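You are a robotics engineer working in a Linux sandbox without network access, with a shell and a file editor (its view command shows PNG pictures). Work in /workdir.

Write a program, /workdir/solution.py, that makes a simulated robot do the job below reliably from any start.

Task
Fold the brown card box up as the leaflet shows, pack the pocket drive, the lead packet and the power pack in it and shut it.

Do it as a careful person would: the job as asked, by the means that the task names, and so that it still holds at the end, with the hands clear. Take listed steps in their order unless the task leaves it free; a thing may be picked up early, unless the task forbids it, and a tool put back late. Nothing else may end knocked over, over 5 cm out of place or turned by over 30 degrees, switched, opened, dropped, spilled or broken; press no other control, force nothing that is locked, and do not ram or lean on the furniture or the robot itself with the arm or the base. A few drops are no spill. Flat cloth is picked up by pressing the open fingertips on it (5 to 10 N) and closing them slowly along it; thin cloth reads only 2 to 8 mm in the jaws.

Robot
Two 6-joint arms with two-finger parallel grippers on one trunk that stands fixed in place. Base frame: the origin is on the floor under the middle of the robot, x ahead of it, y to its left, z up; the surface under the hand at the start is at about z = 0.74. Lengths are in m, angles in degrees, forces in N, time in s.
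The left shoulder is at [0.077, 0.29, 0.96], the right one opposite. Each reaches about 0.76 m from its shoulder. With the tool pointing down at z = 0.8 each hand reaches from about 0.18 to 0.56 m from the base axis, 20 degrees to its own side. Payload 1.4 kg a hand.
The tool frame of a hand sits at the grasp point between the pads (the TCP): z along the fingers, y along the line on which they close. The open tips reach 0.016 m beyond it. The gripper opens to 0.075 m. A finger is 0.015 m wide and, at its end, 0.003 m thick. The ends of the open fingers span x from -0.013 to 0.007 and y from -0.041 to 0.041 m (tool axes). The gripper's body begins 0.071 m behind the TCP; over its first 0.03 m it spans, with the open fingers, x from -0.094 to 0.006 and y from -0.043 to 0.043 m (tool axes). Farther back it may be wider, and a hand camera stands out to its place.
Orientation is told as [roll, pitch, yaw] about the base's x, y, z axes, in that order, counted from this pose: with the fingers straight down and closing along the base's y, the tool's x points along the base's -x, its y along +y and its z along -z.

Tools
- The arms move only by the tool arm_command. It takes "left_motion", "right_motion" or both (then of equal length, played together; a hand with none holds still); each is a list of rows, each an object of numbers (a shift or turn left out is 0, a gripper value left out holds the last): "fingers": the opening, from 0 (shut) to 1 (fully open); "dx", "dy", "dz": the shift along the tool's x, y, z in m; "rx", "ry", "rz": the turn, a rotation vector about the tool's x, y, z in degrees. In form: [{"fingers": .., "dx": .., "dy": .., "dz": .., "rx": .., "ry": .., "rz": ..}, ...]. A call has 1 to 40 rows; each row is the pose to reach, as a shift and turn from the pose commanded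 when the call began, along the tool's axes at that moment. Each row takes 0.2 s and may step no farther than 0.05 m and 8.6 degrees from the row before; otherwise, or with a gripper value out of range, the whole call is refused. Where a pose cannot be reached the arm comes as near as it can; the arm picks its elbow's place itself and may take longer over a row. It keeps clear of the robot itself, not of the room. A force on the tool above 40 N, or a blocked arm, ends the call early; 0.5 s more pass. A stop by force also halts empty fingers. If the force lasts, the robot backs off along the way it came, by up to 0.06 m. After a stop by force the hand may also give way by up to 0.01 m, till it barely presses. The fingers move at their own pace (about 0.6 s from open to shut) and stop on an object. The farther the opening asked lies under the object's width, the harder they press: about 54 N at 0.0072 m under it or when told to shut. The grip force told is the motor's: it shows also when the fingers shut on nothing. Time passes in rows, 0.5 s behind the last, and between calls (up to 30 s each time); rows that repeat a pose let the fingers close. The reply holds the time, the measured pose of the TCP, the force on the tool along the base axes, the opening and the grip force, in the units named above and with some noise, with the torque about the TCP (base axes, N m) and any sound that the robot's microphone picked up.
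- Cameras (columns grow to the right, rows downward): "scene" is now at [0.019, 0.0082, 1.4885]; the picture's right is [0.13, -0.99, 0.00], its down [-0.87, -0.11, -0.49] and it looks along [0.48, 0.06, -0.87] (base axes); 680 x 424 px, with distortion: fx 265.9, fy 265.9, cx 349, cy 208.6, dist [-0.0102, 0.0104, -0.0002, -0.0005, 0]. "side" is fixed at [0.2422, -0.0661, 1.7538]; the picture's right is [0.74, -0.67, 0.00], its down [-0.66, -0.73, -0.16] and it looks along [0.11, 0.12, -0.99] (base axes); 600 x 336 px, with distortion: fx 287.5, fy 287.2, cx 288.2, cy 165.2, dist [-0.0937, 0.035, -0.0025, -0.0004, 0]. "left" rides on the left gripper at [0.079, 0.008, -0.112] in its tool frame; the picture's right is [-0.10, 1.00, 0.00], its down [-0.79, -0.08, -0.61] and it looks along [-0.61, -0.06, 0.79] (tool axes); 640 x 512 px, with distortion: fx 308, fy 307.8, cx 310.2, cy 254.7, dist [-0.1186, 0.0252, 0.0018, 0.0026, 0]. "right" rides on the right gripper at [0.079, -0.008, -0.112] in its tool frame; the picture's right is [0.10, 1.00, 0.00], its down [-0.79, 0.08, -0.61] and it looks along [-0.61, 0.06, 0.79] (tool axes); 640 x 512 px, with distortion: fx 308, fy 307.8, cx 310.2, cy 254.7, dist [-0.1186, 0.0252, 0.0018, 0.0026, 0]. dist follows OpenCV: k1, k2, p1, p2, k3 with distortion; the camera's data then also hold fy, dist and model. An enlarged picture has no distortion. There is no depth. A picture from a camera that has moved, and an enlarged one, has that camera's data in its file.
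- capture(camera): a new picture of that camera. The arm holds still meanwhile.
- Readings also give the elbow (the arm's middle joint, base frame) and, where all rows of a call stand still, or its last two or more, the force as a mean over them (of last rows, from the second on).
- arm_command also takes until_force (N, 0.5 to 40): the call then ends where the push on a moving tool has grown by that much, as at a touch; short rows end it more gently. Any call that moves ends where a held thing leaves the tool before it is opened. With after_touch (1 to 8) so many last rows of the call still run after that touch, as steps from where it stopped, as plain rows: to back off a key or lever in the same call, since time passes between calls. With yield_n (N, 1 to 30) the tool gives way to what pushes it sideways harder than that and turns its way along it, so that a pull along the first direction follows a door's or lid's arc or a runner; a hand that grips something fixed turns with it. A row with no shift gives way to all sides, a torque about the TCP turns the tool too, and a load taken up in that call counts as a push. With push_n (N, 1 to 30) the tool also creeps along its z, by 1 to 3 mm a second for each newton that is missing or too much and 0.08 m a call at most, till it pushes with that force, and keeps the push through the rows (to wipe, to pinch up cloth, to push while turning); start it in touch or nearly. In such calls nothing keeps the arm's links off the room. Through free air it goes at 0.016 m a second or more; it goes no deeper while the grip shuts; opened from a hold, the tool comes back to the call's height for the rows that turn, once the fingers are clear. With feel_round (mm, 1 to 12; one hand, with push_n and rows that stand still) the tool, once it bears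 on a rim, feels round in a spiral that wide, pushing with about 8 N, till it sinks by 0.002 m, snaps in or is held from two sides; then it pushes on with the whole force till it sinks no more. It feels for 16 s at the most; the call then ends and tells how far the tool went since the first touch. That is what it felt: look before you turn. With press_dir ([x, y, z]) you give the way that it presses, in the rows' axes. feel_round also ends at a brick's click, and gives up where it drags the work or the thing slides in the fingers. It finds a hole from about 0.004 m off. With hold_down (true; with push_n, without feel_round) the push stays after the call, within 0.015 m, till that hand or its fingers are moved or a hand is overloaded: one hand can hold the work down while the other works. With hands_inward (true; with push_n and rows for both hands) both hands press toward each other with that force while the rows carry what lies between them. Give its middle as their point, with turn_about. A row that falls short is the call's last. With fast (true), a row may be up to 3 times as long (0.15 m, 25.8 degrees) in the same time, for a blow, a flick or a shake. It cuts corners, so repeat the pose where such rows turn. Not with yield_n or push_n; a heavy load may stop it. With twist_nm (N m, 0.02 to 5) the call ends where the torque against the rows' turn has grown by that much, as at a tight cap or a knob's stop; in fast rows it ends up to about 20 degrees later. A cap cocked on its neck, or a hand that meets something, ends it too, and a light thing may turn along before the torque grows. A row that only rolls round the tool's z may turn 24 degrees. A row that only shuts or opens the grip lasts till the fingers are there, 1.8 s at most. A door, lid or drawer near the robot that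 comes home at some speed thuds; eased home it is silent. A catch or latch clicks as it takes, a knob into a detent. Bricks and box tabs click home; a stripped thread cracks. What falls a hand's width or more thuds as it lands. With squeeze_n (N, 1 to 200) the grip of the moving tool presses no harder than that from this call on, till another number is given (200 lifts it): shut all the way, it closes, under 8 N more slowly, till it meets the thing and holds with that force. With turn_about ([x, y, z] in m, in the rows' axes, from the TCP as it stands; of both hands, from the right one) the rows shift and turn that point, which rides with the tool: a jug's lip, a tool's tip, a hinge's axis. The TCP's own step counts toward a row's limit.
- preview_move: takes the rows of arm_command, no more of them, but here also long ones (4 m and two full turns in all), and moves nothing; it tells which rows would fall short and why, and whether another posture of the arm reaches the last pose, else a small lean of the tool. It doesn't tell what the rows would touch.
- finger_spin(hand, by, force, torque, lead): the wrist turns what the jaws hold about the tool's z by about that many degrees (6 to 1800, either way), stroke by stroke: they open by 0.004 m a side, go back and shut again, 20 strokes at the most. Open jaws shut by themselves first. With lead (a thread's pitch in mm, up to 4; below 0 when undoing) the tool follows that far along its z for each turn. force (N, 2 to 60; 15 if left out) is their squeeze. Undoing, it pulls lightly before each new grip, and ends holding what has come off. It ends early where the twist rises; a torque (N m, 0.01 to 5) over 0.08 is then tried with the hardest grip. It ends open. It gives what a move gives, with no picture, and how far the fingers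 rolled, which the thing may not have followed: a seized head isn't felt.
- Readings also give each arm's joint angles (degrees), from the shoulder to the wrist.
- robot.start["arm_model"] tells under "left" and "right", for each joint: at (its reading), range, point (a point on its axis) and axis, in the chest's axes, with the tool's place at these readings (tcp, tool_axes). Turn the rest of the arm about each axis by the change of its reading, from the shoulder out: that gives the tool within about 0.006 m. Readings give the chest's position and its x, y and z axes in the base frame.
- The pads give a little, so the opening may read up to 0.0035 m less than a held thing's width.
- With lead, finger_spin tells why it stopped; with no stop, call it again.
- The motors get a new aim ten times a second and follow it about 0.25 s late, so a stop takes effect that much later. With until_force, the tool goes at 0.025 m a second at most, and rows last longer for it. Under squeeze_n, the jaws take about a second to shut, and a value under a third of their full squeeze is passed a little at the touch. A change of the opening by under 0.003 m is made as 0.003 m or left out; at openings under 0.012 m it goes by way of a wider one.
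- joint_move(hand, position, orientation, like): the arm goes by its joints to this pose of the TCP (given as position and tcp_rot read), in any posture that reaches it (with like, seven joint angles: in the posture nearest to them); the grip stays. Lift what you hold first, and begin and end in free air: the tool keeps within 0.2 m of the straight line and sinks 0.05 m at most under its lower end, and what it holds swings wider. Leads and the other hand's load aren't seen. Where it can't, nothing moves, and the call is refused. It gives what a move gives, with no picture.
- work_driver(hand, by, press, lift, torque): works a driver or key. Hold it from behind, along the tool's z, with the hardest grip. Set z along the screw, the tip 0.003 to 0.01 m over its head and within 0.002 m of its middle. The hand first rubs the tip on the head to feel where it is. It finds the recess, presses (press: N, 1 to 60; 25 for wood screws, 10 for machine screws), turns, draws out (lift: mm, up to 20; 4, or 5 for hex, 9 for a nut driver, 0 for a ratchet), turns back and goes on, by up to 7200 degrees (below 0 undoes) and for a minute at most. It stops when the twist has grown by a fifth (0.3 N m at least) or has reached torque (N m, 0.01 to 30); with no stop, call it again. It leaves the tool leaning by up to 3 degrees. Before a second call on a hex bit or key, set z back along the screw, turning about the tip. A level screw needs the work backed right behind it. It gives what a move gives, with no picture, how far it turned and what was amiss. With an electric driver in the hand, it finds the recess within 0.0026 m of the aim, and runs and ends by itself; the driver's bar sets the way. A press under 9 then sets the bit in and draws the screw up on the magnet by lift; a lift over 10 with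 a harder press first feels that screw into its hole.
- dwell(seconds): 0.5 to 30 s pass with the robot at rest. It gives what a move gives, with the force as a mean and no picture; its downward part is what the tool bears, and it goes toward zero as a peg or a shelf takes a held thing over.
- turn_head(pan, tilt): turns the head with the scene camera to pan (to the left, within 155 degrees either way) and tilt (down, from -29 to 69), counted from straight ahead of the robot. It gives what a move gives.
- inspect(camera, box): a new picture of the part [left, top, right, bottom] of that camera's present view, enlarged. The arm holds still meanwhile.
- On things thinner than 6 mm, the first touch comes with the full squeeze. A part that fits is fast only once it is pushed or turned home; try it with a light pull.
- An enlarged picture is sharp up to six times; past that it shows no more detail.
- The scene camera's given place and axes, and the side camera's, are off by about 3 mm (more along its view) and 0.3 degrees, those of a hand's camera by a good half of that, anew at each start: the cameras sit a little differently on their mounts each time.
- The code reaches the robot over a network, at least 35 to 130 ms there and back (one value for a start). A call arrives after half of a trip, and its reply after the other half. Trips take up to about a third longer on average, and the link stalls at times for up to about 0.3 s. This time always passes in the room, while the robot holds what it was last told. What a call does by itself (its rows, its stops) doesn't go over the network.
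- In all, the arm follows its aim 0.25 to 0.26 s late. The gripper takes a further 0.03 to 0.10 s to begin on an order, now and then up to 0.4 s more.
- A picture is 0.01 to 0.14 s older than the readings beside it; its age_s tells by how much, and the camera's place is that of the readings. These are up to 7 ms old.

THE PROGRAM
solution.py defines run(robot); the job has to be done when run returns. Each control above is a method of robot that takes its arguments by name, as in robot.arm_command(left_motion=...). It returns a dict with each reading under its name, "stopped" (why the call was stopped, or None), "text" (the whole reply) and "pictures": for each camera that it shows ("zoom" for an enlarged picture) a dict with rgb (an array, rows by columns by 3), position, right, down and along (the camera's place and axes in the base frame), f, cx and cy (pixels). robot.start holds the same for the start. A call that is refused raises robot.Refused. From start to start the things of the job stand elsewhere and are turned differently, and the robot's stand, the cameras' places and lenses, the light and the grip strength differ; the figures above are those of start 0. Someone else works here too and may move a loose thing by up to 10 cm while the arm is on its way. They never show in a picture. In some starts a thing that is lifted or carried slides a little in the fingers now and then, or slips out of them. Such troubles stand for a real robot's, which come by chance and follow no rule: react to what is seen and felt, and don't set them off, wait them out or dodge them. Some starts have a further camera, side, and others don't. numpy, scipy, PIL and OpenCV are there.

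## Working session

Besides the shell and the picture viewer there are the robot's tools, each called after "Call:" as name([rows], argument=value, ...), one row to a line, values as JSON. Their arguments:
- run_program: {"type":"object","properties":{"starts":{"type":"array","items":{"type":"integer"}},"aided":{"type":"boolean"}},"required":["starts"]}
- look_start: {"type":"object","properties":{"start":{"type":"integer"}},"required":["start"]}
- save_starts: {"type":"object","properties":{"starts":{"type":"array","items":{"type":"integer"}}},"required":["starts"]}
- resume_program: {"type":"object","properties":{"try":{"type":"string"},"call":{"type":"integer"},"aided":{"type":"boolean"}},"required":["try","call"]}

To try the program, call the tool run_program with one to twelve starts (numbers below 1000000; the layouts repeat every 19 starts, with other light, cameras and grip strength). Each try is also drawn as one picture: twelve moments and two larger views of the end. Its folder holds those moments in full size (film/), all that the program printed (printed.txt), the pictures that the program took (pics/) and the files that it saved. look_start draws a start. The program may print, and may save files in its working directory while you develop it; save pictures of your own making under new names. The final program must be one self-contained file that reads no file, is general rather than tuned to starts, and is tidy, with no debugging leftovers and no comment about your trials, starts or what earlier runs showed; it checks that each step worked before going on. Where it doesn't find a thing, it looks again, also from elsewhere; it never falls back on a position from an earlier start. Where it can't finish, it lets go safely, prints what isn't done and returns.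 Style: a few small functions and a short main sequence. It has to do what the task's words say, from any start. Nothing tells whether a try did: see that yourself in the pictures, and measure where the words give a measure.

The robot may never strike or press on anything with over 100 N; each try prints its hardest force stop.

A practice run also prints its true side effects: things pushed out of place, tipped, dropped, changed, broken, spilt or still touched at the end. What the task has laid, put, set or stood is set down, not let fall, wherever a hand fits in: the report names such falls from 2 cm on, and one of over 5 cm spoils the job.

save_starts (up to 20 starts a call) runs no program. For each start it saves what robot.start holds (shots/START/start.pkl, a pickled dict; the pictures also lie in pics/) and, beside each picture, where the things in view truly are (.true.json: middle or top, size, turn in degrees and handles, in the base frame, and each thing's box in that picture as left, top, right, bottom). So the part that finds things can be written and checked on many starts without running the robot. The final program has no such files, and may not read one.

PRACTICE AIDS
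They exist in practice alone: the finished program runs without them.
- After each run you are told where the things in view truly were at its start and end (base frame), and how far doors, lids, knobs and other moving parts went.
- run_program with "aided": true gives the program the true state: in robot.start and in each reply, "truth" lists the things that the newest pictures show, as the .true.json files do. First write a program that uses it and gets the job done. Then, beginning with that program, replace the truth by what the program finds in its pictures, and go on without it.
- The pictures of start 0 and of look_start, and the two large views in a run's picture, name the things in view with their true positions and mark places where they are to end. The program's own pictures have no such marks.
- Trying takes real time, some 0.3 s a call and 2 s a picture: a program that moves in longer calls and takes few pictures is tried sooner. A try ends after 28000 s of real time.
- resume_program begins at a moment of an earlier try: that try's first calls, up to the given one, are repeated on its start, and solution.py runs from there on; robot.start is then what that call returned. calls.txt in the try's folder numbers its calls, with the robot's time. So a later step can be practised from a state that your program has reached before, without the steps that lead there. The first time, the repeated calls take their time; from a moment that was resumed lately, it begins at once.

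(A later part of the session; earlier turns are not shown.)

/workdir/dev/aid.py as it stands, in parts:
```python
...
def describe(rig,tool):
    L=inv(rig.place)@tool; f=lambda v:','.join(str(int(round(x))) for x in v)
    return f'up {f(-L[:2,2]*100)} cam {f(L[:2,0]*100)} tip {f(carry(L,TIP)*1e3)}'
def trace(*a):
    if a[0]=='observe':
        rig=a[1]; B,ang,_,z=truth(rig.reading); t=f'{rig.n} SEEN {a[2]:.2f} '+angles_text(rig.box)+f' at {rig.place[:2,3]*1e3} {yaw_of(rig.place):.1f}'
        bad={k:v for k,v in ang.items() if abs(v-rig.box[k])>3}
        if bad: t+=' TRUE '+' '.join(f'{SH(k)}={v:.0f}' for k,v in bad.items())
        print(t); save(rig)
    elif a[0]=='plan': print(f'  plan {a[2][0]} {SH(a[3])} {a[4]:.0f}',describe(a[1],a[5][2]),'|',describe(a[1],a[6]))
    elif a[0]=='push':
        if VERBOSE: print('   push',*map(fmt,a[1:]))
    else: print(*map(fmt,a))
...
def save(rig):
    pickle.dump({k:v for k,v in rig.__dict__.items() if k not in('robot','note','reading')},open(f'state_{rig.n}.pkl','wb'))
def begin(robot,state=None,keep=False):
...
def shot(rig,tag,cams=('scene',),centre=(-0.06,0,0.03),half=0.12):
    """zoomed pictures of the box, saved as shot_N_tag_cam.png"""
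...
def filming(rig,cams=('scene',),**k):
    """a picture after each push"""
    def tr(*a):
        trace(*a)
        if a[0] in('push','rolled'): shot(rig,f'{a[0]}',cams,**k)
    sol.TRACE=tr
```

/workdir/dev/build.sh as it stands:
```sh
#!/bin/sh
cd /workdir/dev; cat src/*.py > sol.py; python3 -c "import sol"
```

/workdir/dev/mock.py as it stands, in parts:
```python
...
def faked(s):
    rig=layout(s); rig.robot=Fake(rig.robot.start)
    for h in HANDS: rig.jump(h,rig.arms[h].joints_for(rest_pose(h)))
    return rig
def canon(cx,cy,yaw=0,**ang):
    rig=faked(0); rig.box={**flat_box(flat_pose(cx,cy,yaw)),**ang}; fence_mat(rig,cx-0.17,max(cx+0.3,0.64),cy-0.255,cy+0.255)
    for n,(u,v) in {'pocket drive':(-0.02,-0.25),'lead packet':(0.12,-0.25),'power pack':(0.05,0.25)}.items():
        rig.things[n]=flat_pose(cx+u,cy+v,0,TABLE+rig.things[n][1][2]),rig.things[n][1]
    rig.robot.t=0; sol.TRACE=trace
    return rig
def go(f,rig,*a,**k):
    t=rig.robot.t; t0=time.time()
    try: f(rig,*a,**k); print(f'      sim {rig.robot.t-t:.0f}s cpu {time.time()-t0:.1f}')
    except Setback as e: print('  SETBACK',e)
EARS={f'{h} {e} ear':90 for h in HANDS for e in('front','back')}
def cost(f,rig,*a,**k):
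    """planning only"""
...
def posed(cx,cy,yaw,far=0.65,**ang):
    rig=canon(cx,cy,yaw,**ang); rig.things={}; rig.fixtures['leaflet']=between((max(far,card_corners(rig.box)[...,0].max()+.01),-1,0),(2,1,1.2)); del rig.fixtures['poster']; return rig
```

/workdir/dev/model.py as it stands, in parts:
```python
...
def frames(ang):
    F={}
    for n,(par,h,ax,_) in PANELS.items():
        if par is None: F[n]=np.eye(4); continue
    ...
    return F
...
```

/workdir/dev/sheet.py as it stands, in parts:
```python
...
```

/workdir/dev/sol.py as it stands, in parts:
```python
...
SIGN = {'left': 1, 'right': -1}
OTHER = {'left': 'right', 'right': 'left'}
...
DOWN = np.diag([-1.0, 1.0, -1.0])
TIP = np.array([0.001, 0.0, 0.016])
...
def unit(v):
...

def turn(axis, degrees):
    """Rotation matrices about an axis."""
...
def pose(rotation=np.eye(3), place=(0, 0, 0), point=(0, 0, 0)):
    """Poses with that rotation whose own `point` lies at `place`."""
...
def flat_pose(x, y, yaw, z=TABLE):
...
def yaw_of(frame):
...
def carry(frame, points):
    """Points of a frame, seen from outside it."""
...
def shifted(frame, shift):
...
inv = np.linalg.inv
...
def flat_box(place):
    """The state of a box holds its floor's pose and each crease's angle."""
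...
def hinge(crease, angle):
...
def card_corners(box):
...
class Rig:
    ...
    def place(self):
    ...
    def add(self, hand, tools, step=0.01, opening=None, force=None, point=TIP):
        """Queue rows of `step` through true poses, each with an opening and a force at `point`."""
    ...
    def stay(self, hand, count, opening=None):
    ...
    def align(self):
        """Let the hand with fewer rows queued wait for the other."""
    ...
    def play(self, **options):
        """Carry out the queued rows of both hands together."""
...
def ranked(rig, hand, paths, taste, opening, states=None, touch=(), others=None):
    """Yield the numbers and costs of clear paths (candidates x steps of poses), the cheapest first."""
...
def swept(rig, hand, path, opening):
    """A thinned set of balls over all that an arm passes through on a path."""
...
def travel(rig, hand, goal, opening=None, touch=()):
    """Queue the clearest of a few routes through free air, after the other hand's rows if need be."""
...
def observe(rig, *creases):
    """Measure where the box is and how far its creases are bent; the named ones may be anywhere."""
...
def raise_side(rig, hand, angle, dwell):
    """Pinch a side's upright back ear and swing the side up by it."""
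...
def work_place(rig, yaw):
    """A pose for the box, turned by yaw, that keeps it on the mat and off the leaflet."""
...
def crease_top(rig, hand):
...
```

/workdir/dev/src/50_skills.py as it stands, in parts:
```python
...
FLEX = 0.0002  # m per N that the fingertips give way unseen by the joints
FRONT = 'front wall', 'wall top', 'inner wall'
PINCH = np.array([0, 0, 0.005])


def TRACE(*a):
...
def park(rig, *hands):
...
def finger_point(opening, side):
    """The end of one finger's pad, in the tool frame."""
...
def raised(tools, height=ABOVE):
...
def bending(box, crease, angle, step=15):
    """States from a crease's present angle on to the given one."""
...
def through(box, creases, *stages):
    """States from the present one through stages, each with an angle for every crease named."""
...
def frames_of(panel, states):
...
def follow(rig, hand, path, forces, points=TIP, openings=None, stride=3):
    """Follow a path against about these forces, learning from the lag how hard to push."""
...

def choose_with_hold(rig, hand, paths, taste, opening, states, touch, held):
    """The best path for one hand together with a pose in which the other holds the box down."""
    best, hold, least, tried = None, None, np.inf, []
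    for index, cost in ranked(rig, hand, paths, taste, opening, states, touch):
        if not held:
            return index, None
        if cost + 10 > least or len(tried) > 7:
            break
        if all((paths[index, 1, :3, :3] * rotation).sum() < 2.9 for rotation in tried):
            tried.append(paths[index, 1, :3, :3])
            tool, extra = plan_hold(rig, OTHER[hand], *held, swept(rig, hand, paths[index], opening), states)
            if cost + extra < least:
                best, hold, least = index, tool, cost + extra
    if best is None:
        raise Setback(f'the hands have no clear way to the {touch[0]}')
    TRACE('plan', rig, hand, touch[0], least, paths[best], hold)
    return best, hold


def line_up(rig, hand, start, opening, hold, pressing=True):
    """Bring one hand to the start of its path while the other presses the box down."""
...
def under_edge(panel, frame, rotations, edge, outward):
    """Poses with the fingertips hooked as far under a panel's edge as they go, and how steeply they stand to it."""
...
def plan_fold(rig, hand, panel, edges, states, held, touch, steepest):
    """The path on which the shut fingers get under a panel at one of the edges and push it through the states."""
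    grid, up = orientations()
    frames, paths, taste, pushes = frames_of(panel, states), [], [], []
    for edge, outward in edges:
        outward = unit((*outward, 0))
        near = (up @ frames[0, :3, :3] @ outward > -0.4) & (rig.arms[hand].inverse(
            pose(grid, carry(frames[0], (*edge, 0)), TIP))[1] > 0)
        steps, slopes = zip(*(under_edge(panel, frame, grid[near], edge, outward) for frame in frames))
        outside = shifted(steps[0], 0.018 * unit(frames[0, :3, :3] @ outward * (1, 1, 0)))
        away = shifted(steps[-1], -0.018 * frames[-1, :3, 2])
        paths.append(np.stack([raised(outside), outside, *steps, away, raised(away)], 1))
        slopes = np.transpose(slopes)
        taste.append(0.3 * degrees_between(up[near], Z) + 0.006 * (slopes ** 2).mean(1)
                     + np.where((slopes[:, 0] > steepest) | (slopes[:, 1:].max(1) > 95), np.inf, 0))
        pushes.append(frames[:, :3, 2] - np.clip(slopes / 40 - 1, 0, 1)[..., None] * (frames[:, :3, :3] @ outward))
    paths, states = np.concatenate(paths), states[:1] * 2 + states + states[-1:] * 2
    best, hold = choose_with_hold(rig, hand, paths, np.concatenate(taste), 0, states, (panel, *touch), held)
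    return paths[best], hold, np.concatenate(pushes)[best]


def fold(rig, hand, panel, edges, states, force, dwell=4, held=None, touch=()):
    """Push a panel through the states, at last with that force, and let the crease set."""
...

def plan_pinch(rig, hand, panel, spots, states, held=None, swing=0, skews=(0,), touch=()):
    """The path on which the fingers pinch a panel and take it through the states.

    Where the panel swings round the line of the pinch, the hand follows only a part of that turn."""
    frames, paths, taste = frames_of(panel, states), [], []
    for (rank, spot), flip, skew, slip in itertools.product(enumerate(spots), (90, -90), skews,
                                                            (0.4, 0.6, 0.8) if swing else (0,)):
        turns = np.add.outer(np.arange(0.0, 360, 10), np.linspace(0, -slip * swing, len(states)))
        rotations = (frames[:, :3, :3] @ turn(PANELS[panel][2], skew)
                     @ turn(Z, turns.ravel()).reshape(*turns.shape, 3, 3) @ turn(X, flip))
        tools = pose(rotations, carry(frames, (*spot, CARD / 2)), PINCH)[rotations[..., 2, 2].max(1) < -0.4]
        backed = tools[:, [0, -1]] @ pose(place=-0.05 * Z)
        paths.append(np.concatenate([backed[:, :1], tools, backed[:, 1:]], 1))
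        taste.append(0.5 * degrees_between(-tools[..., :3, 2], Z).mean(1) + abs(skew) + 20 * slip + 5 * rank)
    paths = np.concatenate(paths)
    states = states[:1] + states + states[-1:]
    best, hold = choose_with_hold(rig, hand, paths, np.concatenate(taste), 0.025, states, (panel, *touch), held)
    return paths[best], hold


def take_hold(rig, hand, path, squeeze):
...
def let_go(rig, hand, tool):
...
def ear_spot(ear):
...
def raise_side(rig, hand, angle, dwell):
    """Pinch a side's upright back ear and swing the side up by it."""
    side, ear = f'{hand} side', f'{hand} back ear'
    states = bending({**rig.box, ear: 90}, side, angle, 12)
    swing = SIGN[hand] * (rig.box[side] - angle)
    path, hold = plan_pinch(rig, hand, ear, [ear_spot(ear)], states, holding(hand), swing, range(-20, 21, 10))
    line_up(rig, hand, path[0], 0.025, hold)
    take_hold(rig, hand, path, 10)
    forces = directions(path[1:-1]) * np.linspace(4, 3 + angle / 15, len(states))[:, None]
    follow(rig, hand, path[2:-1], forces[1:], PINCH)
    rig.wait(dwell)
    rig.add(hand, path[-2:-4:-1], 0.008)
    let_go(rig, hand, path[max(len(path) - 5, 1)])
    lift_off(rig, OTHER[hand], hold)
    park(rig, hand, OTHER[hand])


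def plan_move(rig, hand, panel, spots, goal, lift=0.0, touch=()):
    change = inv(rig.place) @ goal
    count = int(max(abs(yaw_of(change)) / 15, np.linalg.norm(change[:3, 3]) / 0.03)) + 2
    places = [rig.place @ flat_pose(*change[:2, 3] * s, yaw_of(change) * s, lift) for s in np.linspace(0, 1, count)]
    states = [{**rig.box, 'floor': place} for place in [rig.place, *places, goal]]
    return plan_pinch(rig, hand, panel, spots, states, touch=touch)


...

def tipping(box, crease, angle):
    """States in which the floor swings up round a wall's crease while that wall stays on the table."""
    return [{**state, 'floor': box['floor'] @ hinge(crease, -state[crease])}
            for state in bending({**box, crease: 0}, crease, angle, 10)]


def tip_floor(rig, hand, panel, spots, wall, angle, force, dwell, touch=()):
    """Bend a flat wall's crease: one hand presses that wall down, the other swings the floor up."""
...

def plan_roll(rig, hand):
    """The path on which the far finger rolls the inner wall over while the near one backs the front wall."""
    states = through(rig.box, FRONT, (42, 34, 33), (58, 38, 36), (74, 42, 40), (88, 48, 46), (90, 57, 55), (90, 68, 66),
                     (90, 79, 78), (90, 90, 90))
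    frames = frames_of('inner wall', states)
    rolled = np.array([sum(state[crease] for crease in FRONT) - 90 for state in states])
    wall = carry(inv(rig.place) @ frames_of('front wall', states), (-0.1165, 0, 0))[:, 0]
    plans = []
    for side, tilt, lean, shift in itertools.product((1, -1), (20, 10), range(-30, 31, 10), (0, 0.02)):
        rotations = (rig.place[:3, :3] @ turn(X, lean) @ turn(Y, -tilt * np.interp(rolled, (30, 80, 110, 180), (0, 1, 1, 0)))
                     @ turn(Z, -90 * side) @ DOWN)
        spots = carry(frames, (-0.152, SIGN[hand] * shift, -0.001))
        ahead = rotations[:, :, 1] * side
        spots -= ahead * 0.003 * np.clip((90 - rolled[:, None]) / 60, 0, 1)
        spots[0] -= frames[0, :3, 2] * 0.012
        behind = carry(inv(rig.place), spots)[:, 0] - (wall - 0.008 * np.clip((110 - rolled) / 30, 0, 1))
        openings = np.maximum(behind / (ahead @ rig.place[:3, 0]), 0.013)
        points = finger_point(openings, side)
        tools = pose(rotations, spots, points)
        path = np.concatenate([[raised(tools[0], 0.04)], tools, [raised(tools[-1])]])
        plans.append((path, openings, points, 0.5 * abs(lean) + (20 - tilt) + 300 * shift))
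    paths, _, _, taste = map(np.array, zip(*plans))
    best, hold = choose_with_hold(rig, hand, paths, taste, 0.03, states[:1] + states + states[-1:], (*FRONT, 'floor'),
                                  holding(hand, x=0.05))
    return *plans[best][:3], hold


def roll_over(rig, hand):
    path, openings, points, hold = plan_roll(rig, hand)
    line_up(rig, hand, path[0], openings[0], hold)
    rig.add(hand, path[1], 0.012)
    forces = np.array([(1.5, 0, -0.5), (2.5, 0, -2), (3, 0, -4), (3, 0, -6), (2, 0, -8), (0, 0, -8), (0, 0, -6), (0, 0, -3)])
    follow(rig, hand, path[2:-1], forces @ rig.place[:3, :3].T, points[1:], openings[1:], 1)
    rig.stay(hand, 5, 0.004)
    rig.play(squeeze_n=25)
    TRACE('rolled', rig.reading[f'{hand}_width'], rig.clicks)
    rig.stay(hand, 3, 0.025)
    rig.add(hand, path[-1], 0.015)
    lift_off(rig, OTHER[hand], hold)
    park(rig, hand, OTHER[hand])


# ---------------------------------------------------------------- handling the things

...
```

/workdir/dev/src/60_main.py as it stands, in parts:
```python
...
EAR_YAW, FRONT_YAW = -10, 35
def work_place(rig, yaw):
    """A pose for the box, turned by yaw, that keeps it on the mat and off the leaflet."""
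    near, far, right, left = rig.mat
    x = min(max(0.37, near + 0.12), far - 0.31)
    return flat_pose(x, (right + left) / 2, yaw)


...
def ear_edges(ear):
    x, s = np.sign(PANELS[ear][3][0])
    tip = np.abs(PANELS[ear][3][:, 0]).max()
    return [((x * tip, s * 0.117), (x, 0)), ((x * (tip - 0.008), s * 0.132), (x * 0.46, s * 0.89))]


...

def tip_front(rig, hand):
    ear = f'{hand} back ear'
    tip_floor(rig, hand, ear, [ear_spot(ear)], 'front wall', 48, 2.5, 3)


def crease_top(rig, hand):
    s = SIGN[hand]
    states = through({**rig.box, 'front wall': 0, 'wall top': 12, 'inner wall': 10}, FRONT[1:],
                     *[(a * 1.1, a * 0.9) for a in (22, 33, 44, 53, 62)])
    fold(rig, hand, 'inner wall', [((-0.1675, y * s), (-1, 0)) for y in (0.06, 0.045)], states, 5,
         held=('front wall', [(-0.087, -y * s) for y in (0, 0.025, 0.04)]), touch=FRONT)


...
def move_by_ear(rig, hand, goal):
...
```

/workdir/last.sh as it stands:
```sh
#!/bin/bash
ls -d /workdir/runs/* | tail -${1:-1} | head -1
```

```bash
cd /workdir
python3 - <<'E'
p='/workdir/dev/src/50_skills.py'; s=open(p).read()
s=s.replace('''def choose_with_hold(rig, hand, paths, taste, opening, states, touch, held):''','''def choose_with_hold(rig, hand, paths, taste, opening, states, touch, held, others=None):''')
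s=s.replace('''in ranked(rig, hand, paths, taste, opening, states, touch):
        if not held:
            return index, None''','''in ranked(rig, hand, paths, taste, opening, states, touch, others):
        if not held:
            best, least = index, cost
            break''')
s=s.replace("held=None, swing=0, skews=(0,), touch=()):","held=None, swing=0, skews=(0,), touch=(), others=None):")
s=s.replace("0.025, states, (panel, *touch), held)","0.025, states, (panel, *touch), held, others)")
old=s[s.index("def plan_roll"):s.index("# ---------------------------------------------------------------- handling the things")]
new='''def plan_roll(rig, hand):
    """The path on which the far finger rolls the inner wall over while the near one backs the front wall."""
    states = through(rig.box, FRONT, (42, 52, 8), (58, 58, 9), (74, 64, 10), (90, 70, 10), (90, 80, 12), (90, 92, 22),
                     (90, 92, 45), (90, 91, 68), (90, 90, 90))
    rolled = np.array([sum(state[crease] for crease in FRONT) for state in states])
    walls = carry(inv(rig.place) @ frames_of('front wall', states), (-0.1165, 0, 0))[:, 0]
    walls -= np.interp(rolled, (160, 180), (0.008, 0))
    sides, tilts, leans = np.array(list(itertools.product((1, -1), (25, 15), range(-30, 31, 10)))).T
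    steps, openings = [], []
    for frame, angle, wall in zip(frames_of('inner wall', states), rolled, walls):
        rotations = (rig.place[:3, :3] @ turn(X, leans) @ turn(Y, -tilts * np.interp(angle, (90, 170, 200, 270), (0.5, 1, 1, 0)))
                     @ turn(Z, -90 * sides) @ DOWN)
        ahead = rotations[:, :, 1] * sides[:, None]
        tools = (under_edge('inner wall', frame, rotations, (-0.1645, 0), -X)[0] if angle < 165
                 else pose(rotations, carry(frame, (-0.1525, 0, -0.001)), TIP))
        behind = carry(inv(rig.place) @ tools, TIP)[:, 0] - wall
        openings.append(np.maximum(behind / (ahead @ rig.place[:3, 0]) * (angle > 135), 0.013))
        steps.append(shifted(tools, -ahead * openings[-1][:, None] / 2))
    outside = shifted(steps[0], -0.012 * rig.place[:3, 0])
    paths = np.stack([raised(outside, 0.04), outside, *steps[1:], raised(steps[-1])], 1)
    best, _ = choose_with_hold(rig, hand, paths, 0.5 * np.abs(leans) + 25 - tilts, 0.03, states[:1] + states + states[-1:],
                               (*FRONT, 'floor', 'left front ear', 'right front ear'), None)
    openings = np.array(openings)[:, best]
    return paths[best], openings, finger_point(openings, sides[best]), states


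def plan_upright(rig, hand, which, box, others):
    """The path on which a hand pinches a side's back ear and presses that side upright by it."""
    side, ear = f'{which} side', f'{which} back ear'
    states = bending({**box, ear: 90}, side, 93, 12)
    return plan_pinch(rig, hand, ear, [ear_spot(ear)], states, None, SIGN[which] * (box[side] - 93), range(-20, 21, 10),
                      others=others)[0]


def press_upright(rig, hand, path, force=18):
    travel(rig, hand, path[0], 0.025)
    take_hold(rig, hand, path, 25)
    rig.add(hand, path[2:-1], 0.008, force=np.outer(np.linspace(3, 7, len(path) - 3), -Z), point=PINCH)
    rig.add(hand, shifted(path[-2], -force * FLEX * Z), 0.005, force=-force * Z, point=PINCH)
    rig.play()


def roll_over(rig, hand):
    holder = OTHER[hand]
    path, openings, points, states = plan_roll(rig, hand)
    others = swept(rig, hand, path, 0.03)
    first = plan_upright(rig, holder, hand, rig.box, others)
    second = plan_upright(rig, holder, holder, {**rig.box, f'{holder} side': 68}, others)
    forces = np.array([(3, 0, 0.5), (3.5, 0, -1.5), (3, 0, -3), (2, 0, -5), (1, 0, -7), (0, 0, -8), (0, 0, -7), (0, 0, -5),
                       (0, 0, -3)]) @ rig.place[:3, :3].T
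    press_upright(rig, holder, first)
    TRACE('push', 'held')
    travel(rig, hand, path[0], openings[0])
    rig.add(hand, path[1], 0.012)
    follow(rig, hand, path[2:7], forces[:5], points[1:6], openings[1:6], 1)
    let_go(rig, holder, first[-2])
    rig.play()
    TRACE('push', 'let go')
    press_upright(rig, holder, second)
    TRACE('push', 'held')
    follow(rig, hand, path[7:-1], forces[5:], points[6:], openings[6:], 1)
    rig.stay(hand, 5, 0.004)
    rig.play(squeeze_n=25)
    TRACE('rolled', rig.reading[f'{hand}_width'], rig.clicks)
    rig.stay(hand, 3, 0.025)
    rig.add(hand, path[-1], 0.015)
    rig.align()
    let_go(rig, holder, second[-2])
    park(rig, hand, holder)


'''
s=s.replace(old,new)
open(p,'w').write(s)
p='/workdir/dev/src/60_main.py'; s=open(p).read()
s=s.replace("*[(a * 1.1, a * 0.9) for a in (22, 33, 44, 53, 62)])","(30, 12), (50, 12), (70, 12))")
open(p,'w').write(s)
p='/workdir/dev/aid.py'; s=open(p).read()
s=s.replace("'|',describe(a[1],a[6]))","'|',a[6] is not None and describe(a[1],a[6]))")
open(p,'w').write(s)
E
sh dev/build.sh
cat > /tmp/t1.py <<'E'
import sys; sys.path.insert(0,'/workdir/dev')
from mock import *
for cx,yaw in ((0.34,35),(0.38,35),(0.42,35),(0.36,55)):
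    rig=canon(cx,0,yaw,**EARS,**{'left side':52,'right side':52,'front wall':24})
    go(crease_top,rig,'right'); rig.box.update({'wall top':38,'inner wall':1})
    go(roll_over,rig,'right')
E
python3 /tmp/t1.py
```

```text
  SETBACK the hands have no clear way to the inner wall
  plan r fw 84 up -15,-17 cam 0,98 tip -110,0,66 | False
  plan l rbe 46 up 28,43 cam 19,85 tip 68,-84,30 | False
  plan l lbe 11 up 0,12 cam 0,99 tip 71,71,24 | False
rolled 0.00 0
      sim 41s cpu 0.4
  plan r iw 55 up -42,-31 cam 32,83 tip -163,-45,6 | up 0,0 cam -82,57 tip -87,0,2
      sim 22s cpu 0.6
  plan r fw 0 up -25,0 cam 0,100 tip -109,0,65 | False
  plan l rbe 53 up 31,54 cam 15,78 tip 67,-85,31 | False
  plan l lbe 16 up 0,29 cam 0,96 tip 71,69,24 | False
rolled 0.00 0
      sim 41s cpu 0.4
  plan r iw 33 up -42,-31 cam 32,83 tip -163,-45,6 | up 0,0 cam -82,57 tip -87,0,2
      sim 22s cpu 0.6
  plan r fw 0 up -25,0 cam 0,100 tip -109,0,65 | False
  plan l rbe 63 up 32,64 cam 11,70 tip 67,-86,32 | False
  plan l lbe 15 up 0,29 cam 0,96 tip 71,69,24 | False
rolled 0.00 0
      sim 41s cpu 0.4
  plan r iw 33 up -50,-15 cam 3,98 tip -161,-60,6 | up 0,0 cam -82,57 tip -87,0,2
      sim 21s cpu 0.5
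  plan r fw 0 up -25,0 cam 0,100 tip -109,0,65 | False
  plan l rbe 46 up 28,43 cam 19,85 tip 68,-84,30 | False
  plan l lbe 16 up 0,29 cam 0,96 tip 71,69,24 | False
rolled 0.00 0
      sim 40s cpu 0.4
```

```bash
cd /workdir; cat > solution.py <<'E'
import sys; sys.path.insert(0,'/workdir/dev')
from aid import *
import aid
def run(robot):
    rig=begin(robot,'/workdir/runs/023_start0/state_160.pkl'); aid.VERBOSE=True
    try:
        crease_top(rig,'right'); observe(rig,'wall top')
        filming(rig,('scene',),centre=(0,0,0.03),half=0.13)
        roll_over(rig,'right'); shot(rig,'end',('scene','left','right')); observe(rig,*FRONT,'left side','right side')
    except Setback as e: print('SETBACK',e); save(rig)
E
```

```text
(no output)
```

Call:
resume_program(try="023_start0", call=160, aided=true)

```text
start 0: the program ran to its end; ended at 513 s after 47 calls; force stops 0; side effects: none; picture: runs/025_start0/film.png
truly, at the start (base frame, m): brown card box middle [0.368, 0.021, 0.741], turned -106.0 degrees; pocket drive middle [0.368, -0.213, 0.748], turned 147.0 degrees; brown card box inside top [0.37, 0.02, 0.743], turned -106.0 degrees; lead packet middle [0.513, -0.221, 0.751], turned 63.0 degrees; power pack middle [0.315, 0.229, 0.753], turned -51.0 degrees; brown card box left front ear middle [0.307, 0.161, 0.741], turned to -0.0 degrees (shut 90.0, open 0.0); brown card box front wall middle [0.276, 0.047, 0.741], turned to -0.0 degrees (shut 90.0, open 0.0); brown card box wall top middle [0.252, 0.054, 0.741], turned to -0.0 degrees (shut 90.0, open 0.0); brown card box left side middle [0.401, 0.134, 0.741], turned to 0.0 degrees (shut 90.0, open 0.0); brown card box inner wall middle [0.229, 0.061, 0.741], turned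 to 0.0 degrees (shut 90.0, open 0.0); brown card box right side middle [0.336, -0.093, 0.741], turned to 0.0 degrees (shut 90.0, open 0.0); brown card box right back ear middle [0.427, -0.119, 0.741], turned to 0.0 degrees (shut 90.0, open 0.0); brown card box right front ear middle [0.242, -0.065, 0.741], turned to -0.0 degrees (shut 90.0, open 0.0); brown card box left back ear middle [0.492, 0.108, 0.741], turned to 0.0 degrees (shut 90.0, open 0.0); brown card box right lid wing middle [0.52, -0.135, 0.741], turned to 0.0 degrees (shut 90.0, open 0.0); brown card box back wall middle [0.46, -0.006, 0.741], turned to -0.0 degrees (shut 90.0, open 0.0)
truly, at the end (base frame, m): brown card box middle [0.375, 0.013, 0.742], turned -53.0 degrees; pocket drive middle [0.263, -0.243, 0.748], turned 180.0 degrees; brown card box inside top [0.376, 0.014, 0.743], turned -53.0 degrees; lead packet middle [0.525, -0.242, 0.751], turned 0.0 degrees; power pack middle [0.281, 0.248, 0.753], turned 0.0 degrees; blue usb plug middle [0.25, 0.328, 0.744], turned -90.0 degrees; red usb plug middle [0.25, 0.37, 0.744], turned -90.0 degrees; brown card box left back ear middle [0.376, 0.129, 0.774], turned to 91.0 degrees (shut 90.0, open 0.0); blue usb lead middle [0.405, 0.315, 0.743]; red usb lead middle [0.405, 0.357, 0.743]; brown card box right front ear middle [0.369, -0.101, 0.775], turned to 85.8 degrees (shut 90.0, open 0.0); brown card box left side middle [0.308, 0.102, 0.758], turned to 48.6 degrees (shut 90.0, open 0.0); brown card box left lid wing middle [0.461, 0.213, 0.742], turned to 0.9 degrees (shut 90.0, open 0.0); brown card box inner wall middle [0.308, -0.037, 0.796], turned to 32.0 degrees (shut 90.0, open 0.0); brown card box wall top middle [0.295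, -0.047, 0.778], turned to 54.8 degrees (shut 90.0, open 0.0); usb hub middle [0.323, 0.5, 0.764], turned -90.0 degrees
truly, parts that move: brown card box left front ear turns from 90 (shut) to 0 (open) degrees: -0 at the start, -0 to 167.9 on the way, 165.6 at the end; brown card box front wall turns from 90 (shut) to 0 (open) degrees: -0 at the start, -0 to 90.5 on the way, 88.9 at the end; brown card box wall top turns from 90 (shut) to 0 (open) degrees: -0 at the start, -0 to 98.2 on the way, 54.8 at the end; brown card box left side turns from 90 (shut) to 0 (open) degrees: 0 at the start, 0 to 79.2 on the way, 48.6 at the end; brown card box inner wall turns from 90 (shut) to 0 (open) degrees: 0 at the start, 0 to 61.5 on the way, 32 at the end; brown card box right side turns from 90 (shut) to 0 (open) degrees: 0 at the start, 0 to 92.2 on the way, 89.9 at the end; brown card box right back ear turns from 90 (shut) to 0 (open) degrees: 0 at the start, 0 to 93 on the way, 75.4 at the end; brown card box right front ear turns from 90 (shut) to 0 (open) degrees: -0 at the start, -0 to 95 on the way, 85.8 at the end
  plan r iw 107 up -47,-7 cam 37,89 tip -163,-60,6 | up 10,14 cam -81,59 tip -87,0,2
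   push 2 [-2.1 -0.9  0. ] [4.  2.9 0.7]
   push 2 [-2.8 -0.1  0.2] [3.1 1.9 2. ]
168 SEEN 0.86 fw=18 iw=6 lbe=92 lfe=93 ls=52 rbe=93 rfe=91 rs=52 wt=27 at [380.6   7.8] 37.8 TRUE iw=1 wt=38
  plan r fw 0 up -25,0 cam 0,100 tip -109,0,65 | False
  plan l rbe 53 up 31,54 cam 15,78 tip 67,-85,31 | False
  plan l lbe 15 up 0,29 cam 0,96 tip 71,69,24 | False
   push held
171 push: TRUE fw=16 lbe=91 ls=51 rbe=74 rfe=92 rs=92 box [-5.2  5.6] -4 (0.742, 1)
   push 0 [-2.3 -1.6 -1.8] [2.4 1.8 0.5]
173 push: TRUE fw=48 iw=5 lbe=91 lfe=92 rbe=75 rfe=92 rs=92 wt=57 box [-4.5  5. ] -5 (0.743, 1)
   push 1 [-0.   2.8  0.4] [ 2.5  2.2 -2.4]
175 push: TRUE fw=63 iw=6 lbe=91 lfe=92 rbe=75 rfe=92 rs=92 wt=63 box [-4.5  5. ] -5 (0.743, 1)
   push 2 [-1.7  1.1 -0.2] [ 2.2  2.9 -4.7]
177 push: TRUE fw=83 iw=6 lbe=91 lfe=111 rbe=75 rfe=92 rs=92 wt=62 box [-4.5  5. ] -5
   push 3 [3.8 5.3 3.6] [ 1.1  2.7 -6.9]
179 push: TRUE fw=90 iw=16 lfe=142 ls=54 rbe=75 rfe=92 rs=92 wt=70 box [-4.5  5. ] -5
   push 4 [6.  6.1 5. ] [ 1.   3.4 -9.2]
181 push: TRUE fw=90 iw=30 lfe=150 ls=50 rbe=75 rfe=92 rs=92 wt=73 box [-4.5  5. ] -5
   push 4 [5.3 5.3 6. ] [ 1.8  4.4 -8.9]
183 push: TRUE fw=90 iw=32 lfe=150 ls=50 rbe=75 rfe=92 rs=92 wt=74 box [-4.5  5. ] -5
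   push let go
185 push: TRUE fw=89 iw=27 lbe=91 lfe=150 ls=49 rbe=75 rfe=94 rs=87 wt=77 box [-0.4  6.9] -4
   push held
188 push: TRUE fw=90 iw=25 lbe=88 lfe=166 ls=78 rfe=95 rs=87 wt=77 box [-0.6  8.4] -2
   push 0 [4.9 5.4 4.5] [ 0.  0. -8.]
190 push: TRUE fw=90 iw=30 lbe=88 lfe=168 ls=79 rfe=93 rs=89 wt=92 box [-0.6  8.4] -2
   push 1 [2.8 2.4 1.3] [ 0.7  0.9 -6.6]
192 push: TRUE fw=89 iw=37 lbe=88 lfe=168 ls=79 rfe=91 rs=90 wt=98 box [-0.6  8.4] -2
   push 2 [2.  1.7 0.6] [ 1.1  1.5 -4.7]
194 push: TRUE fw=89 iw=59 lbe=89 lfe=166 ls=79 rfe=90 rs=90 wt=98 box [-0.6  8.4] -2
   push 3 [-4.3 -2.5 -1.7] [ 1.4  1.8 -2.8]
196 push: TRUE fw=89 iw=60 lbe=90 lfe=166 ls=79 rbe=75 rfe=90 rs=90 wt=97 box [1.  7.1] -2
   push 3 [-4.2 -2.4 -1.6] [ 0.7  1.7 -3.9]
198 push: TRUE fw=89 iw=61 lbe=90 lfe=166 ls=79 rbe=75 rfe=90 rs=90 wt=97 box [1.  7.1] -2
rolled 0.02 0
200 rolled: TRUE fw=89 iw=62 lbe=90 lfe=166 ls=79 rbe=75 rfe=90 rs=90 wt=96 box [1.  7.1] -1
204 end: TRUE iw=32 lbe=91 ls=49 rfe=86 wt=55 box [-1.2  7.6] -1
207 SEEN 0.78 fw=57 iw=8 lbe=91 lfe=96 ls=46 rbe=85 rfe=85 rs=52 wt=57 at [375.1  14.1] 36.8 TRUE iw=32
```

```bash
cd /workdir; d=$(./last.sh); ls $d | grep shot | tr '\n' ' '; python3 dev/sheet.py /tmp/s.png 4 0.55 - $d/shot_*scene.png
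```

```text
shot_171_push_scene.png shot_173_push_scene.png shot_175_push_scene.png shot_177_push_scene.png shot_179_push_scene.png shot_181_push_scene.png shot_183_push_scene.png shot_185_push_scene.png shot_188_push_scene.png shot_190_push_scene.png shot_192_push_scene.png shot_194_push_scene.png shot_196_push_scene.png shot_198_push_scene.png shot_200_rolled_scene.png shot_202_end_scene.png shot_203_end_left.png shot_204_end_right.png 
```

View /tmp/s.png

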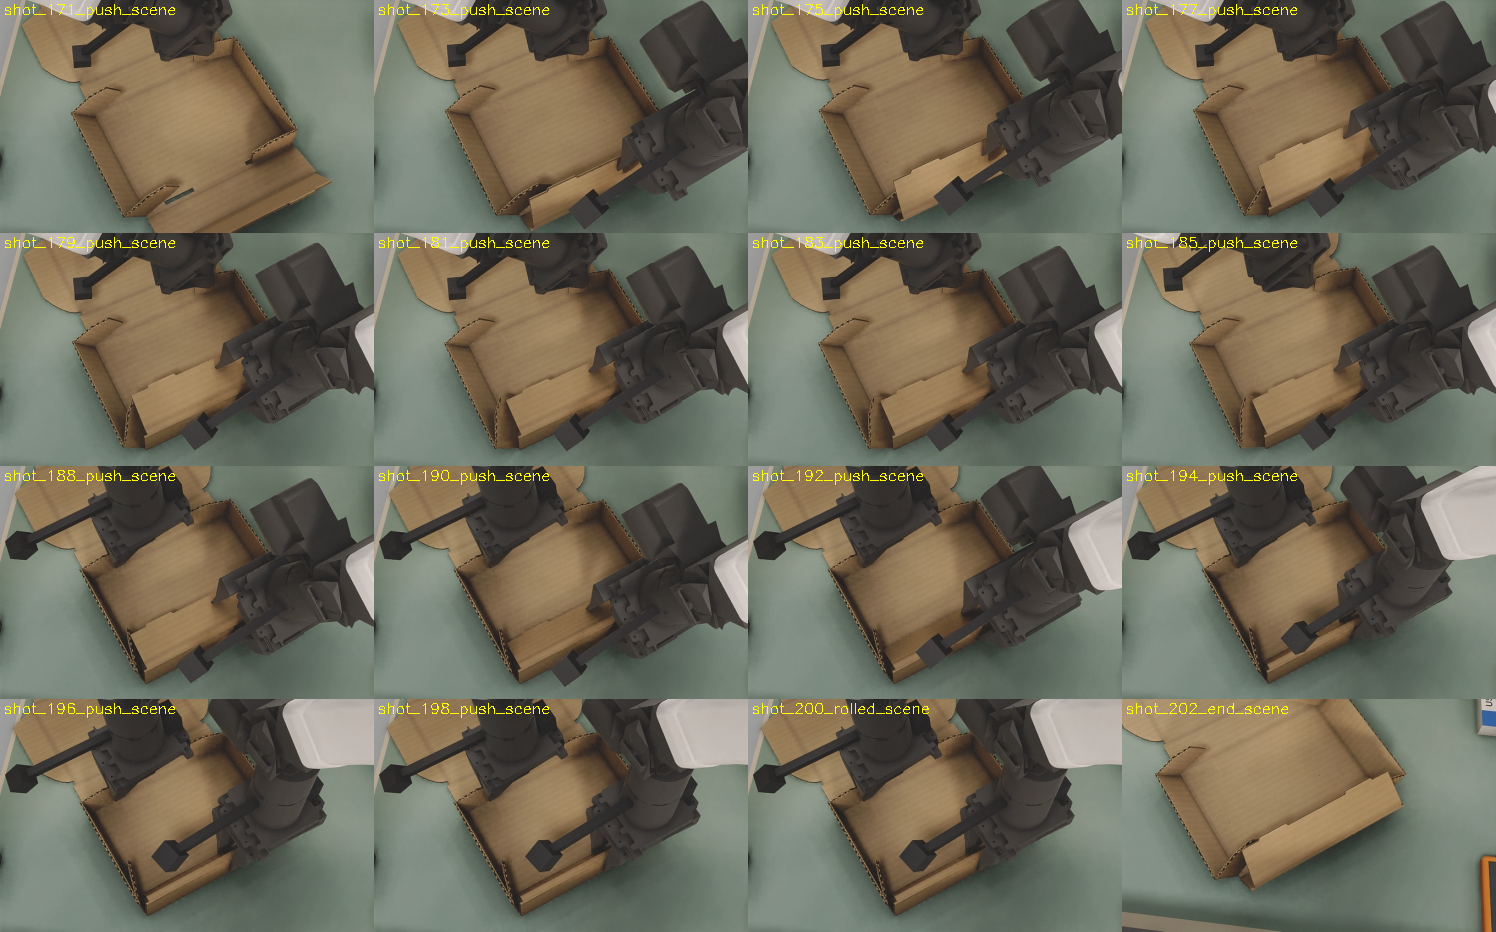

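```bash
cd /workdir
cat > /tmp/t2.py <<'E'
import sys; sys.path.insert(0,'/workdir/dev')
from mock import *
for s in range(19):
    row=''
    for h in HANDS:
        rig=faked(s); rig.things={}
        row+=' | '+cost(fold_back_ear,rig,h); rig.box[f'{h} back ear']=17
        row+=cost(fold_back_ear,rig,h); rig.box[f'{h} back ear']=90
        row+=cost(move_by_ear,rig,h,work_place(rig,0))
    print(s,np.round(rig.place[:2,3]*1e3),round(yaw_of(rig.place)),row)
E
python3 /tmp/t2.py
```

```text
0 [368.  21.] -16  |    9  29   0 |    0  18   0
1 [320.  42.] -11  |    0  22   0 |    0  14   0
2 [310. -31.] 2  |    0  18   0 |    0  22   0
3 [ 480. -101.] -12  |   27  38   - |   23  33   0
4 [384. -19.] -26  |   18  30  14 |    0  20   0
5 [390. -28.] -8  |   12  27   0 |    0  26   0
6 [307.  45.] -11  |    0  18   0 |    0  18   0
7 [429. -25.] 21  |    0  20   0 |   21  40  27
8 [309.  44.] -10  |    0  18   0 |    0  14   0
9 [342. -55.] -15  |    9  27   0 |    0  14   0
10 [404. -36.] -9  |   15  25   5 |    3  23   0
11 [336. -66.] 19  |    0  13   0 |    6  21   0
12 [329.  49.] 18  |    0  15   0 |    9  22   0
13 [417.  84.] 9  |    8  24   0 |   18  25  15
14 [368.  -8.] 13  |    0  17   0 |    9  28   0
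15 [327.  92.] 18  |    0  14   0 |   12  23   0
16 [333.  51.] 10  |    0  14   0 |    6  19   0
17 [342.   2.] 7  |    0  19   0 |    3  23   0
18 [330. -56.] -16  |    9  21   0 |    0  14   0
```

```bash
cd /workdir; python3 - <<'E'
p='/workdir/dev/src/50_skills.py'; s=open(p).read()
s=s.replace("outside = shifted(steps[0], 0.018 * unit(frames[0, :3, :3] @ outward * (1, 1, 0)))","outside = shifted(steps[0], 0.018 * unit(frames[0, :3, :3] @ (outward - Z) * (1, 1, 0)))")
old=s[s.index("def tipping"):s.index("    line_up(rig, hand, path[0], 0.025, hold)\n    take_hold(rig, hand, path, 30)\n    forces")]
new='''def tip_floor(rig, hand, panel, spots, held, angle, force, dwell, touch=()):
    """Bend a flat wall's crease: one hand presses that wall down, the other swings the floor up."""
    wall = held[0]
    states = [{**state, 'floor': rig.place @ hinge(wall, -state[wall])}
              for state in bending({**rig.box, wall: 0}, wall, angle, 10)]
    swing = SIGN[hand] * angle * wall.endswith('side')
    path, hold = plan_pinch(rig, hand, panel, spots, states, held, -swing, SKEWS, touch)
'''
s=s.replace(old,new)
s=s.replace("range(-20, 21, 10)","SKEWS").replace("PINCH = np.array([0, 0, 0.005])","PINCH = np.array([0, 0, 0.005])\nSKEWS = -20, -10, 0, 10, 20")
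s=s.replace("return plan_pinch(rig, hand, panel, spots, states, touch=touch)","return plan_pinch(rig, hand, panel, spots, states, skews=SKEWS, touch=touch)")
old=s[s.index("def roll_over"):s.index("    rig.stay(hand, 5, 0.004)")]
new='''def roll_over(rig, hand):
    holder = OTHER[hand]
    path, openings, points, states = plan_roll(rig, hand)
    hold = plan_upright(rig, holder, holder, rig.box, swept(rig, hand, path, 0.03))
    forces = np.array([(3, 0, 0.5), (3.5, 0, -1.5), (3, 0, -3), (2, 0, -5), (1, 0, -7), (0, 0, -8), (0, 0, -7), (0, 0, -5),
                       (0, 0, -3)]) @ rig.place[:3, :3].T
    press_upright(rig, holder, hold)
    TRACE('push', 'held')
    travel(rig, hand, path[0], openings[0])
    rig.add(hand, path[1], 0.012)
    follow(rig, hand, path[2:-1], forces, points[1:], openings[1:], 1)
'''
s=s.replace(old,new).replace("second[-2]","hold[-2]")
open(p,'w').write(s)
p='/workdir/dev/src/60_main.py'; s=open(p).read()
old=s[s.index("def tip_front"):s.index("def crease_top")]
new='''HANDLE = 'left back ear'


def tip_front(rig):
    tip_floor(rig, 'left', HANDLE, [ear_spot(HANDLE)], ('front wall', [(-0.087, -y) for y in (0, 0.025, 0.05)]), 48, 2.5, 3)


def tip_side(rig):
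    tip_floor(rig, 'left', HANDLE, [ear_spot(HANDLE)], ('right side', [(x, -0.113) for x in (0, -0.025, 0.025)]), 52, 1.8, 3)


def fold_side(rig):
    edges = [((x, -0.1394), (0, -1)) for x in (0, -0.03, 0.03)]
    fold(rig, 'right', 'right side', edges, bending(rig.box, 'right side', 153, 20), 5.5)


def fold_ear(rig, hand, end):
    ear = f'{hand} {end} ear'
    fold(rig, hand, ear, ear_edges(ear), bending(rig.box, ear, 160, 20), 2)


'''
s=s.replace(old,new)
s=s.replace("((x * (tip - 0.008), s * 0.132), (x * 0.46, s * 0.89))]","((x * (tip - 0.008), s * 0.132), (x * 0.46, s * 0.89))]")
open(p,'w').write(s)
E
sh dev/build.sh
cat > /tmp/t3.py <<'E'
import sys; sys.path.insert(0,'/workdir/dev')
from mock import *
print('          tipS side  rfe  rbe  lsid  lfe | tipF top roll hold')
for cx in (0.325,0.37,0.41):
  for yaw in (-10,10,30,45,60):
    A={HANDLE:90}; row=''
    P=lambda: posed(cx,0,yaw,far=0.64 if cx<0.38 else 0.7,**A)
    row+=' '+cost(tip_side,P()); A.update({'right side':24,'back wall':8})
    row+=' '+cost(fold_side,P()); A['right side']=88
    row+=' '+cost(fold_ear,P(),'right','front'); A['right front ear']=90
    row+=' '+cost(fold_ear,P(),'right','back'); A['right back ear']=90
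    row+=' '+cost(raise_side,P(),'left',92,4); A['left side']=52
    row+=' '+cost(fold_ear,P(),'left','front'); A['left front ear']=90
    row+=' |'+cost(tip_front,P()); A['front wall']=24
    row+=' '+cost(crease_top,P(),'right'); A['wall top']=38
    row+=' '+cost(roll_over,P(),'right')
    print(cx,f'{yaw:3d}',row,flush=True)
E
python3 /tmp/t3.py
```

```text
          tipS side  rfe  rbe  lsid  lfe | tipF top roll hold
0.325 -10    32   17   53   15   44   23 |  84    -    -
0.325  10    25   20   27   16   40   63 | 148    -    -
0.325  30    28   19   27   23   38    - |  73    -    -
0.325  45    38   19   23   28   39    - |  97   78   20
0.325  60     -   21   22   52   48    - |   -   24    1
0.37 -10    38   19   31   15   43   18 |  49    -    -
0.37  10    32   18   24   24   40   21 |  78    -    -
0.37  30    27   19   22   34   37   63 |  46    -   10
0.37  45    28   17   23   37   39    - |  52   27    0
0.37  60    54   23   22   57   44    - |  55   23    0
0.41 -10    57   17   24   19   52   22 |  36    -    0
0.41  10    32   20   21   30   42   23 |  48    -    7
0.41  30    31   17   22   42   38   27 |  41   66    0
0.41  45    32   23   23   46   40   42 |  38   22    0
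0.41  60    36   28   22   65   41   48 |  49   23    0
```

```bash
cd /workdir; sed -i 's/^EAR_YAW, FRONT_YAW = .*/EAR_YAW, FRONT_YAW = 0, 50/' dev/src/60_main.py; python3 - <<'E'
p='/workdir/dev/src/60_main.py'; s=open(p).read()
s=s.replace("""    x = min(max(0.37, near + 0.12), far - 0.31)
""","""    length = card_corners(flat_box(flat_pose(0, 0, yaw)))[..., 0].max()
    x = min(max(0.385, near + 0.12), far - length - 0.02)
""")
open(p,'w').write(s)
E
sh dev/build.sh; cat > solution.py <<'E'
import sys; sys.path.insert(0,'/workdir/dev')
from aid import *
import aid
def run(robot):
    rig=begin(robot,'/workdir/runs/023_start2/state_62.pkl',keep=True)
    try:
        tip_side(rig); observe(rig,'right side','back wall')
        fold_side(rig); observe(rig,'right side')
        for end in ('front','back'): fold_ear(rig,'right',end); observe(rig,f'right {end} ear')
        raise_side(rig,'left',92,4); observe(rig,'left side')
        fold_ear(rig,'left','front'); observe(rig,'left front ear')
        move_by_ear(rig,'left',work_place(rig,FRONT_YAW))
        tip_front(rig); observe(rig,'front wall')
        crease_top(rig,'right'); observe(rig,'wall top')
        aid.VERBOSE=True; filming(rig,('scene',),centre=(0,0,0.03),half=0.13)
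        roll_over(rig,'right'); shot(rig,'end',('scene','left','right')); observe(rig,*FRONT,'left side','right side')
    except Setback as e: print('SETBACK',e); save(rig)
E
```

```text
(no output)
```

Call:
resume_program(try="023_start2", call=62, aided=true)

```text
start 2: the program ran to its end; ended at 323 s after 65 calls; force stops 1, the hardest at 44 N; side effects: kit box front is still touched; kit box left back ear is still touched; picture: runs/026_start2/film.png
truly, at the start (base frame, m): brown card box middle [0.31, -0.031, 0.741], turned -88.0 degrees; pocket drive middle [0.456, -0.272, 0.748], turned -26.0 degrees; brown card box inside top [0.312, -0.031, 0.743], turned -88.0 degrees; lead packet middle [0.261, -0.271, 0.751], turned -156.0 degrees; power pack middle [0.306, 0.197, 0.753], turned 28.0 degrees; brown card box left side middle [0.307, 0.087, 0.741], turned to 0.0 degrees (shut 90.0, open 0.0); brown card box left front ear middle [0.209, 0.084, 0.741], turned to -0.0 degrees (shut 90.0, open 0.0); brown card box front wall middle [0.214, -0.034, 0.741], turned to -0.0 degrees (shut 90.0, open 0.0); brown card box wall top middle [0.19, -0.034, 0.741], turned to -0.0 degrees (shut 90.0, open 0.0); brown card box inner wall middle [0.165, -0.035, 0.741], turned to 0.0 degrees (shut 90.0, open 0.0); brown card box right side middle [0.314, -0.149, 0.741], turned to 0.0 degrees (shut 90.0, open 0.0); brown card box left back ear middle [0.402, 0.09, 0.741], turned to 0.0 degrees (shut 90.0, open 0.0); brown card box right back ear middle [0.409, -0.146, 0.741], turned to 0.0 degrees (shut 90.0, open 0.0); brown card box back wall middle [0.406, -0.028, 0.741], turned to -0.0 degrees (shut 90.0, open 0.0); brown card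 box right front ear middle [0.216, -0.152, 0.741], turned to -0.0 degrees (shut 90.0, open 0.0); brown card box right lid wing middle [0.502, -0.134, 0.741], turned to 0.0 degrees (shut 90.0, open 0.0)
truly, at the end (base frame, m): brown card box middle [0.353, -0.049, 0.785], turned -36.0 degrees; pocket drive middle [0.448, -0.294, 0.748], turned 0.0 degrees; brown card box inside top [0.354, -0.048, 0.787], turned -36.0 degrees; lead packet middle [0.294, -0.296, 0.751], turned 180.0 degrees; power pack middle [0.306, 0.197, 0.753], turned 28.0 degrees; brown card box left back ear middle [0.306, 0.046, 0.84], turned to 100.2 degrees (shut 90.0, open 0.0); brown card box front wall middle [0.301, -0.121, 0.75], turned to 2.7 degrees (shut 90.0, open 0.0); brown card box wall top middle [0.287, -0.14, 0.742], turned to 11.0 degrees (shut 90.0, open 0.0); brown card box inner wall middle [0.272, -0.16, 0.741], turned to 8.7 degrees (shut 90.0, open 0.0); brown card box left side middle [0.26, 0.012, 0.8], turned to 46.1 degrees (shut 90.0, open 0.0); brown card box left front ear middle [0.233, -0.058, 0.79], turned to 91.1 degrees (shut 90.0, open 0.0); brown card box right front ear middle [0.374, -0.186, 0.768], turned to -1.2 degrees (shut 90.0, open 0.0); brown card box back wall middle [0.405, 0.022, 0.822], turned to 1.0 degrees (shut 90.0, open 0.0); brown card box right side middle [0.427, -0.113, 0.805], turned to 88.6 degrees (shut 90.0, open 0.0); brown card box left lid wing middle [0.369, 0.156, 0.857], turned to 0.0 degrees (shut 90.0, open 0.0); brown card box lid middle [0.455, 0.09, 0.856], turned to -1.2 degrees (shut 90.0, open 0.0)
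truly, parts that move: brown card box left side turns from 90 (shut) to 0 (open) degrees: 0 at the start, -18.6 to 89.6 on the way, 46.1 at the end; brown card box left front ear turns from 90 (shut) to 0 (open) degrees: -0 at the start, -0 to 157 on the way, 91.1 at the end; brown card box front wall turns from 90 (shut) to 0 (open) degrees: -0 at the start, -0.6 to 2.7 on the way, 2.7 at the end; brown card box wall top turns from 90 (shut) to 0 (open) degrees: -0 at the start, -5.5 to 11.9 on the way, 11 at the end; brown card box inner wall turns from 90 (shut) to 0 (open) degrees: 0 at the start, 0 to 8.7 on the way, 8.7 at the end; brown card box right side turns from 90 (shut) to 0 (open) degrees: 0 at the start, 0 to 146.4 on the way, 88.6 at the end; brown card box left back ear turns from 90 (shut) to 0 (open) degrees: 0 at the start, 0 to 159.6 on the way, 100.2 at the end; brown card box right back ear turns from 90 (shut) to 0 (open) degrees: 0 at the start, -27.9 to 157.9 on the way, 91.2 at the end
  plan l lbe 32 up 2,72 cam -2,69 tip 71,108,59 | up 0,0 cam -63,77 tip 0,-113,2
72 SEEN 0.82 lbe=86 rs=25 at [324. -43.] -9.4
  plan r rs 20 up 3,-17 cam -98,18 tip 0,-138,6 | up 0,0 cam -87,-49 tip 0,25,2
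81 SEEN 0.94 lbe=86 rbe=-10 rfe=-8 rs=83 at [324.2 -43.1] -9.3 TRUE rfe=-12
  plan r rfe 49 up 22,-31 cam -97,-19 tip -112,-110,25 | up -24,46 cam -87,-49 tip 0,0,3
90 SEEN 0.91 lbe=86 rbe=-11 rs=84 at [323.4 -41.4] -9.6
  plan r rbe 16 up 0,0 cam -99,-17 tip 107,-115,26 | up -6,34 cam -65,-72 tip 0,0,4
100 SEEN 0.85 lbe=87 rbe=91 rs=77 at [322.8 -41.1] -9.6
  plan l lbe 40 up 0,69 cam 0,72 tip 71,109,30 | up -46,-25 cam 61,-78 tip 0,0,4
110 SEEN 0.84 lbe=87 ls=52 rbe=91 rs=76 at [323.9 -41.4] -9.8
  plan l lfe 18 up -3,17 cam -35,-93 tip -115,123,17 | up 3,-17 cam -87,-49 tip 0,0,3
119 SEEN 0.87 lbe=88 lfe=92 ls=45 rbe=91 rs=75 wt=3 at [325.2 -40.6] -9.8
  plan l lbe 3 up 2,9 cam -3,100 tip 71,92,32 | False
124 SEEN 0.85 lbe=86 lfe=91 ls=44 rbe=91 rs=76 rw=3 wt=3 at [359.5 -50.4] 49.2
  plan l lbe 39 up -13,45 cam 2,89 tip 65,89,57 | up -38,-33 cam -92,22 tip -87,0,4
SETBACK a hand was stopped: stopped in row 8 (right hand): the force on the tool passed its limit at 44 N (the readings are from after the stop); the commanded pose is now the measured one
```

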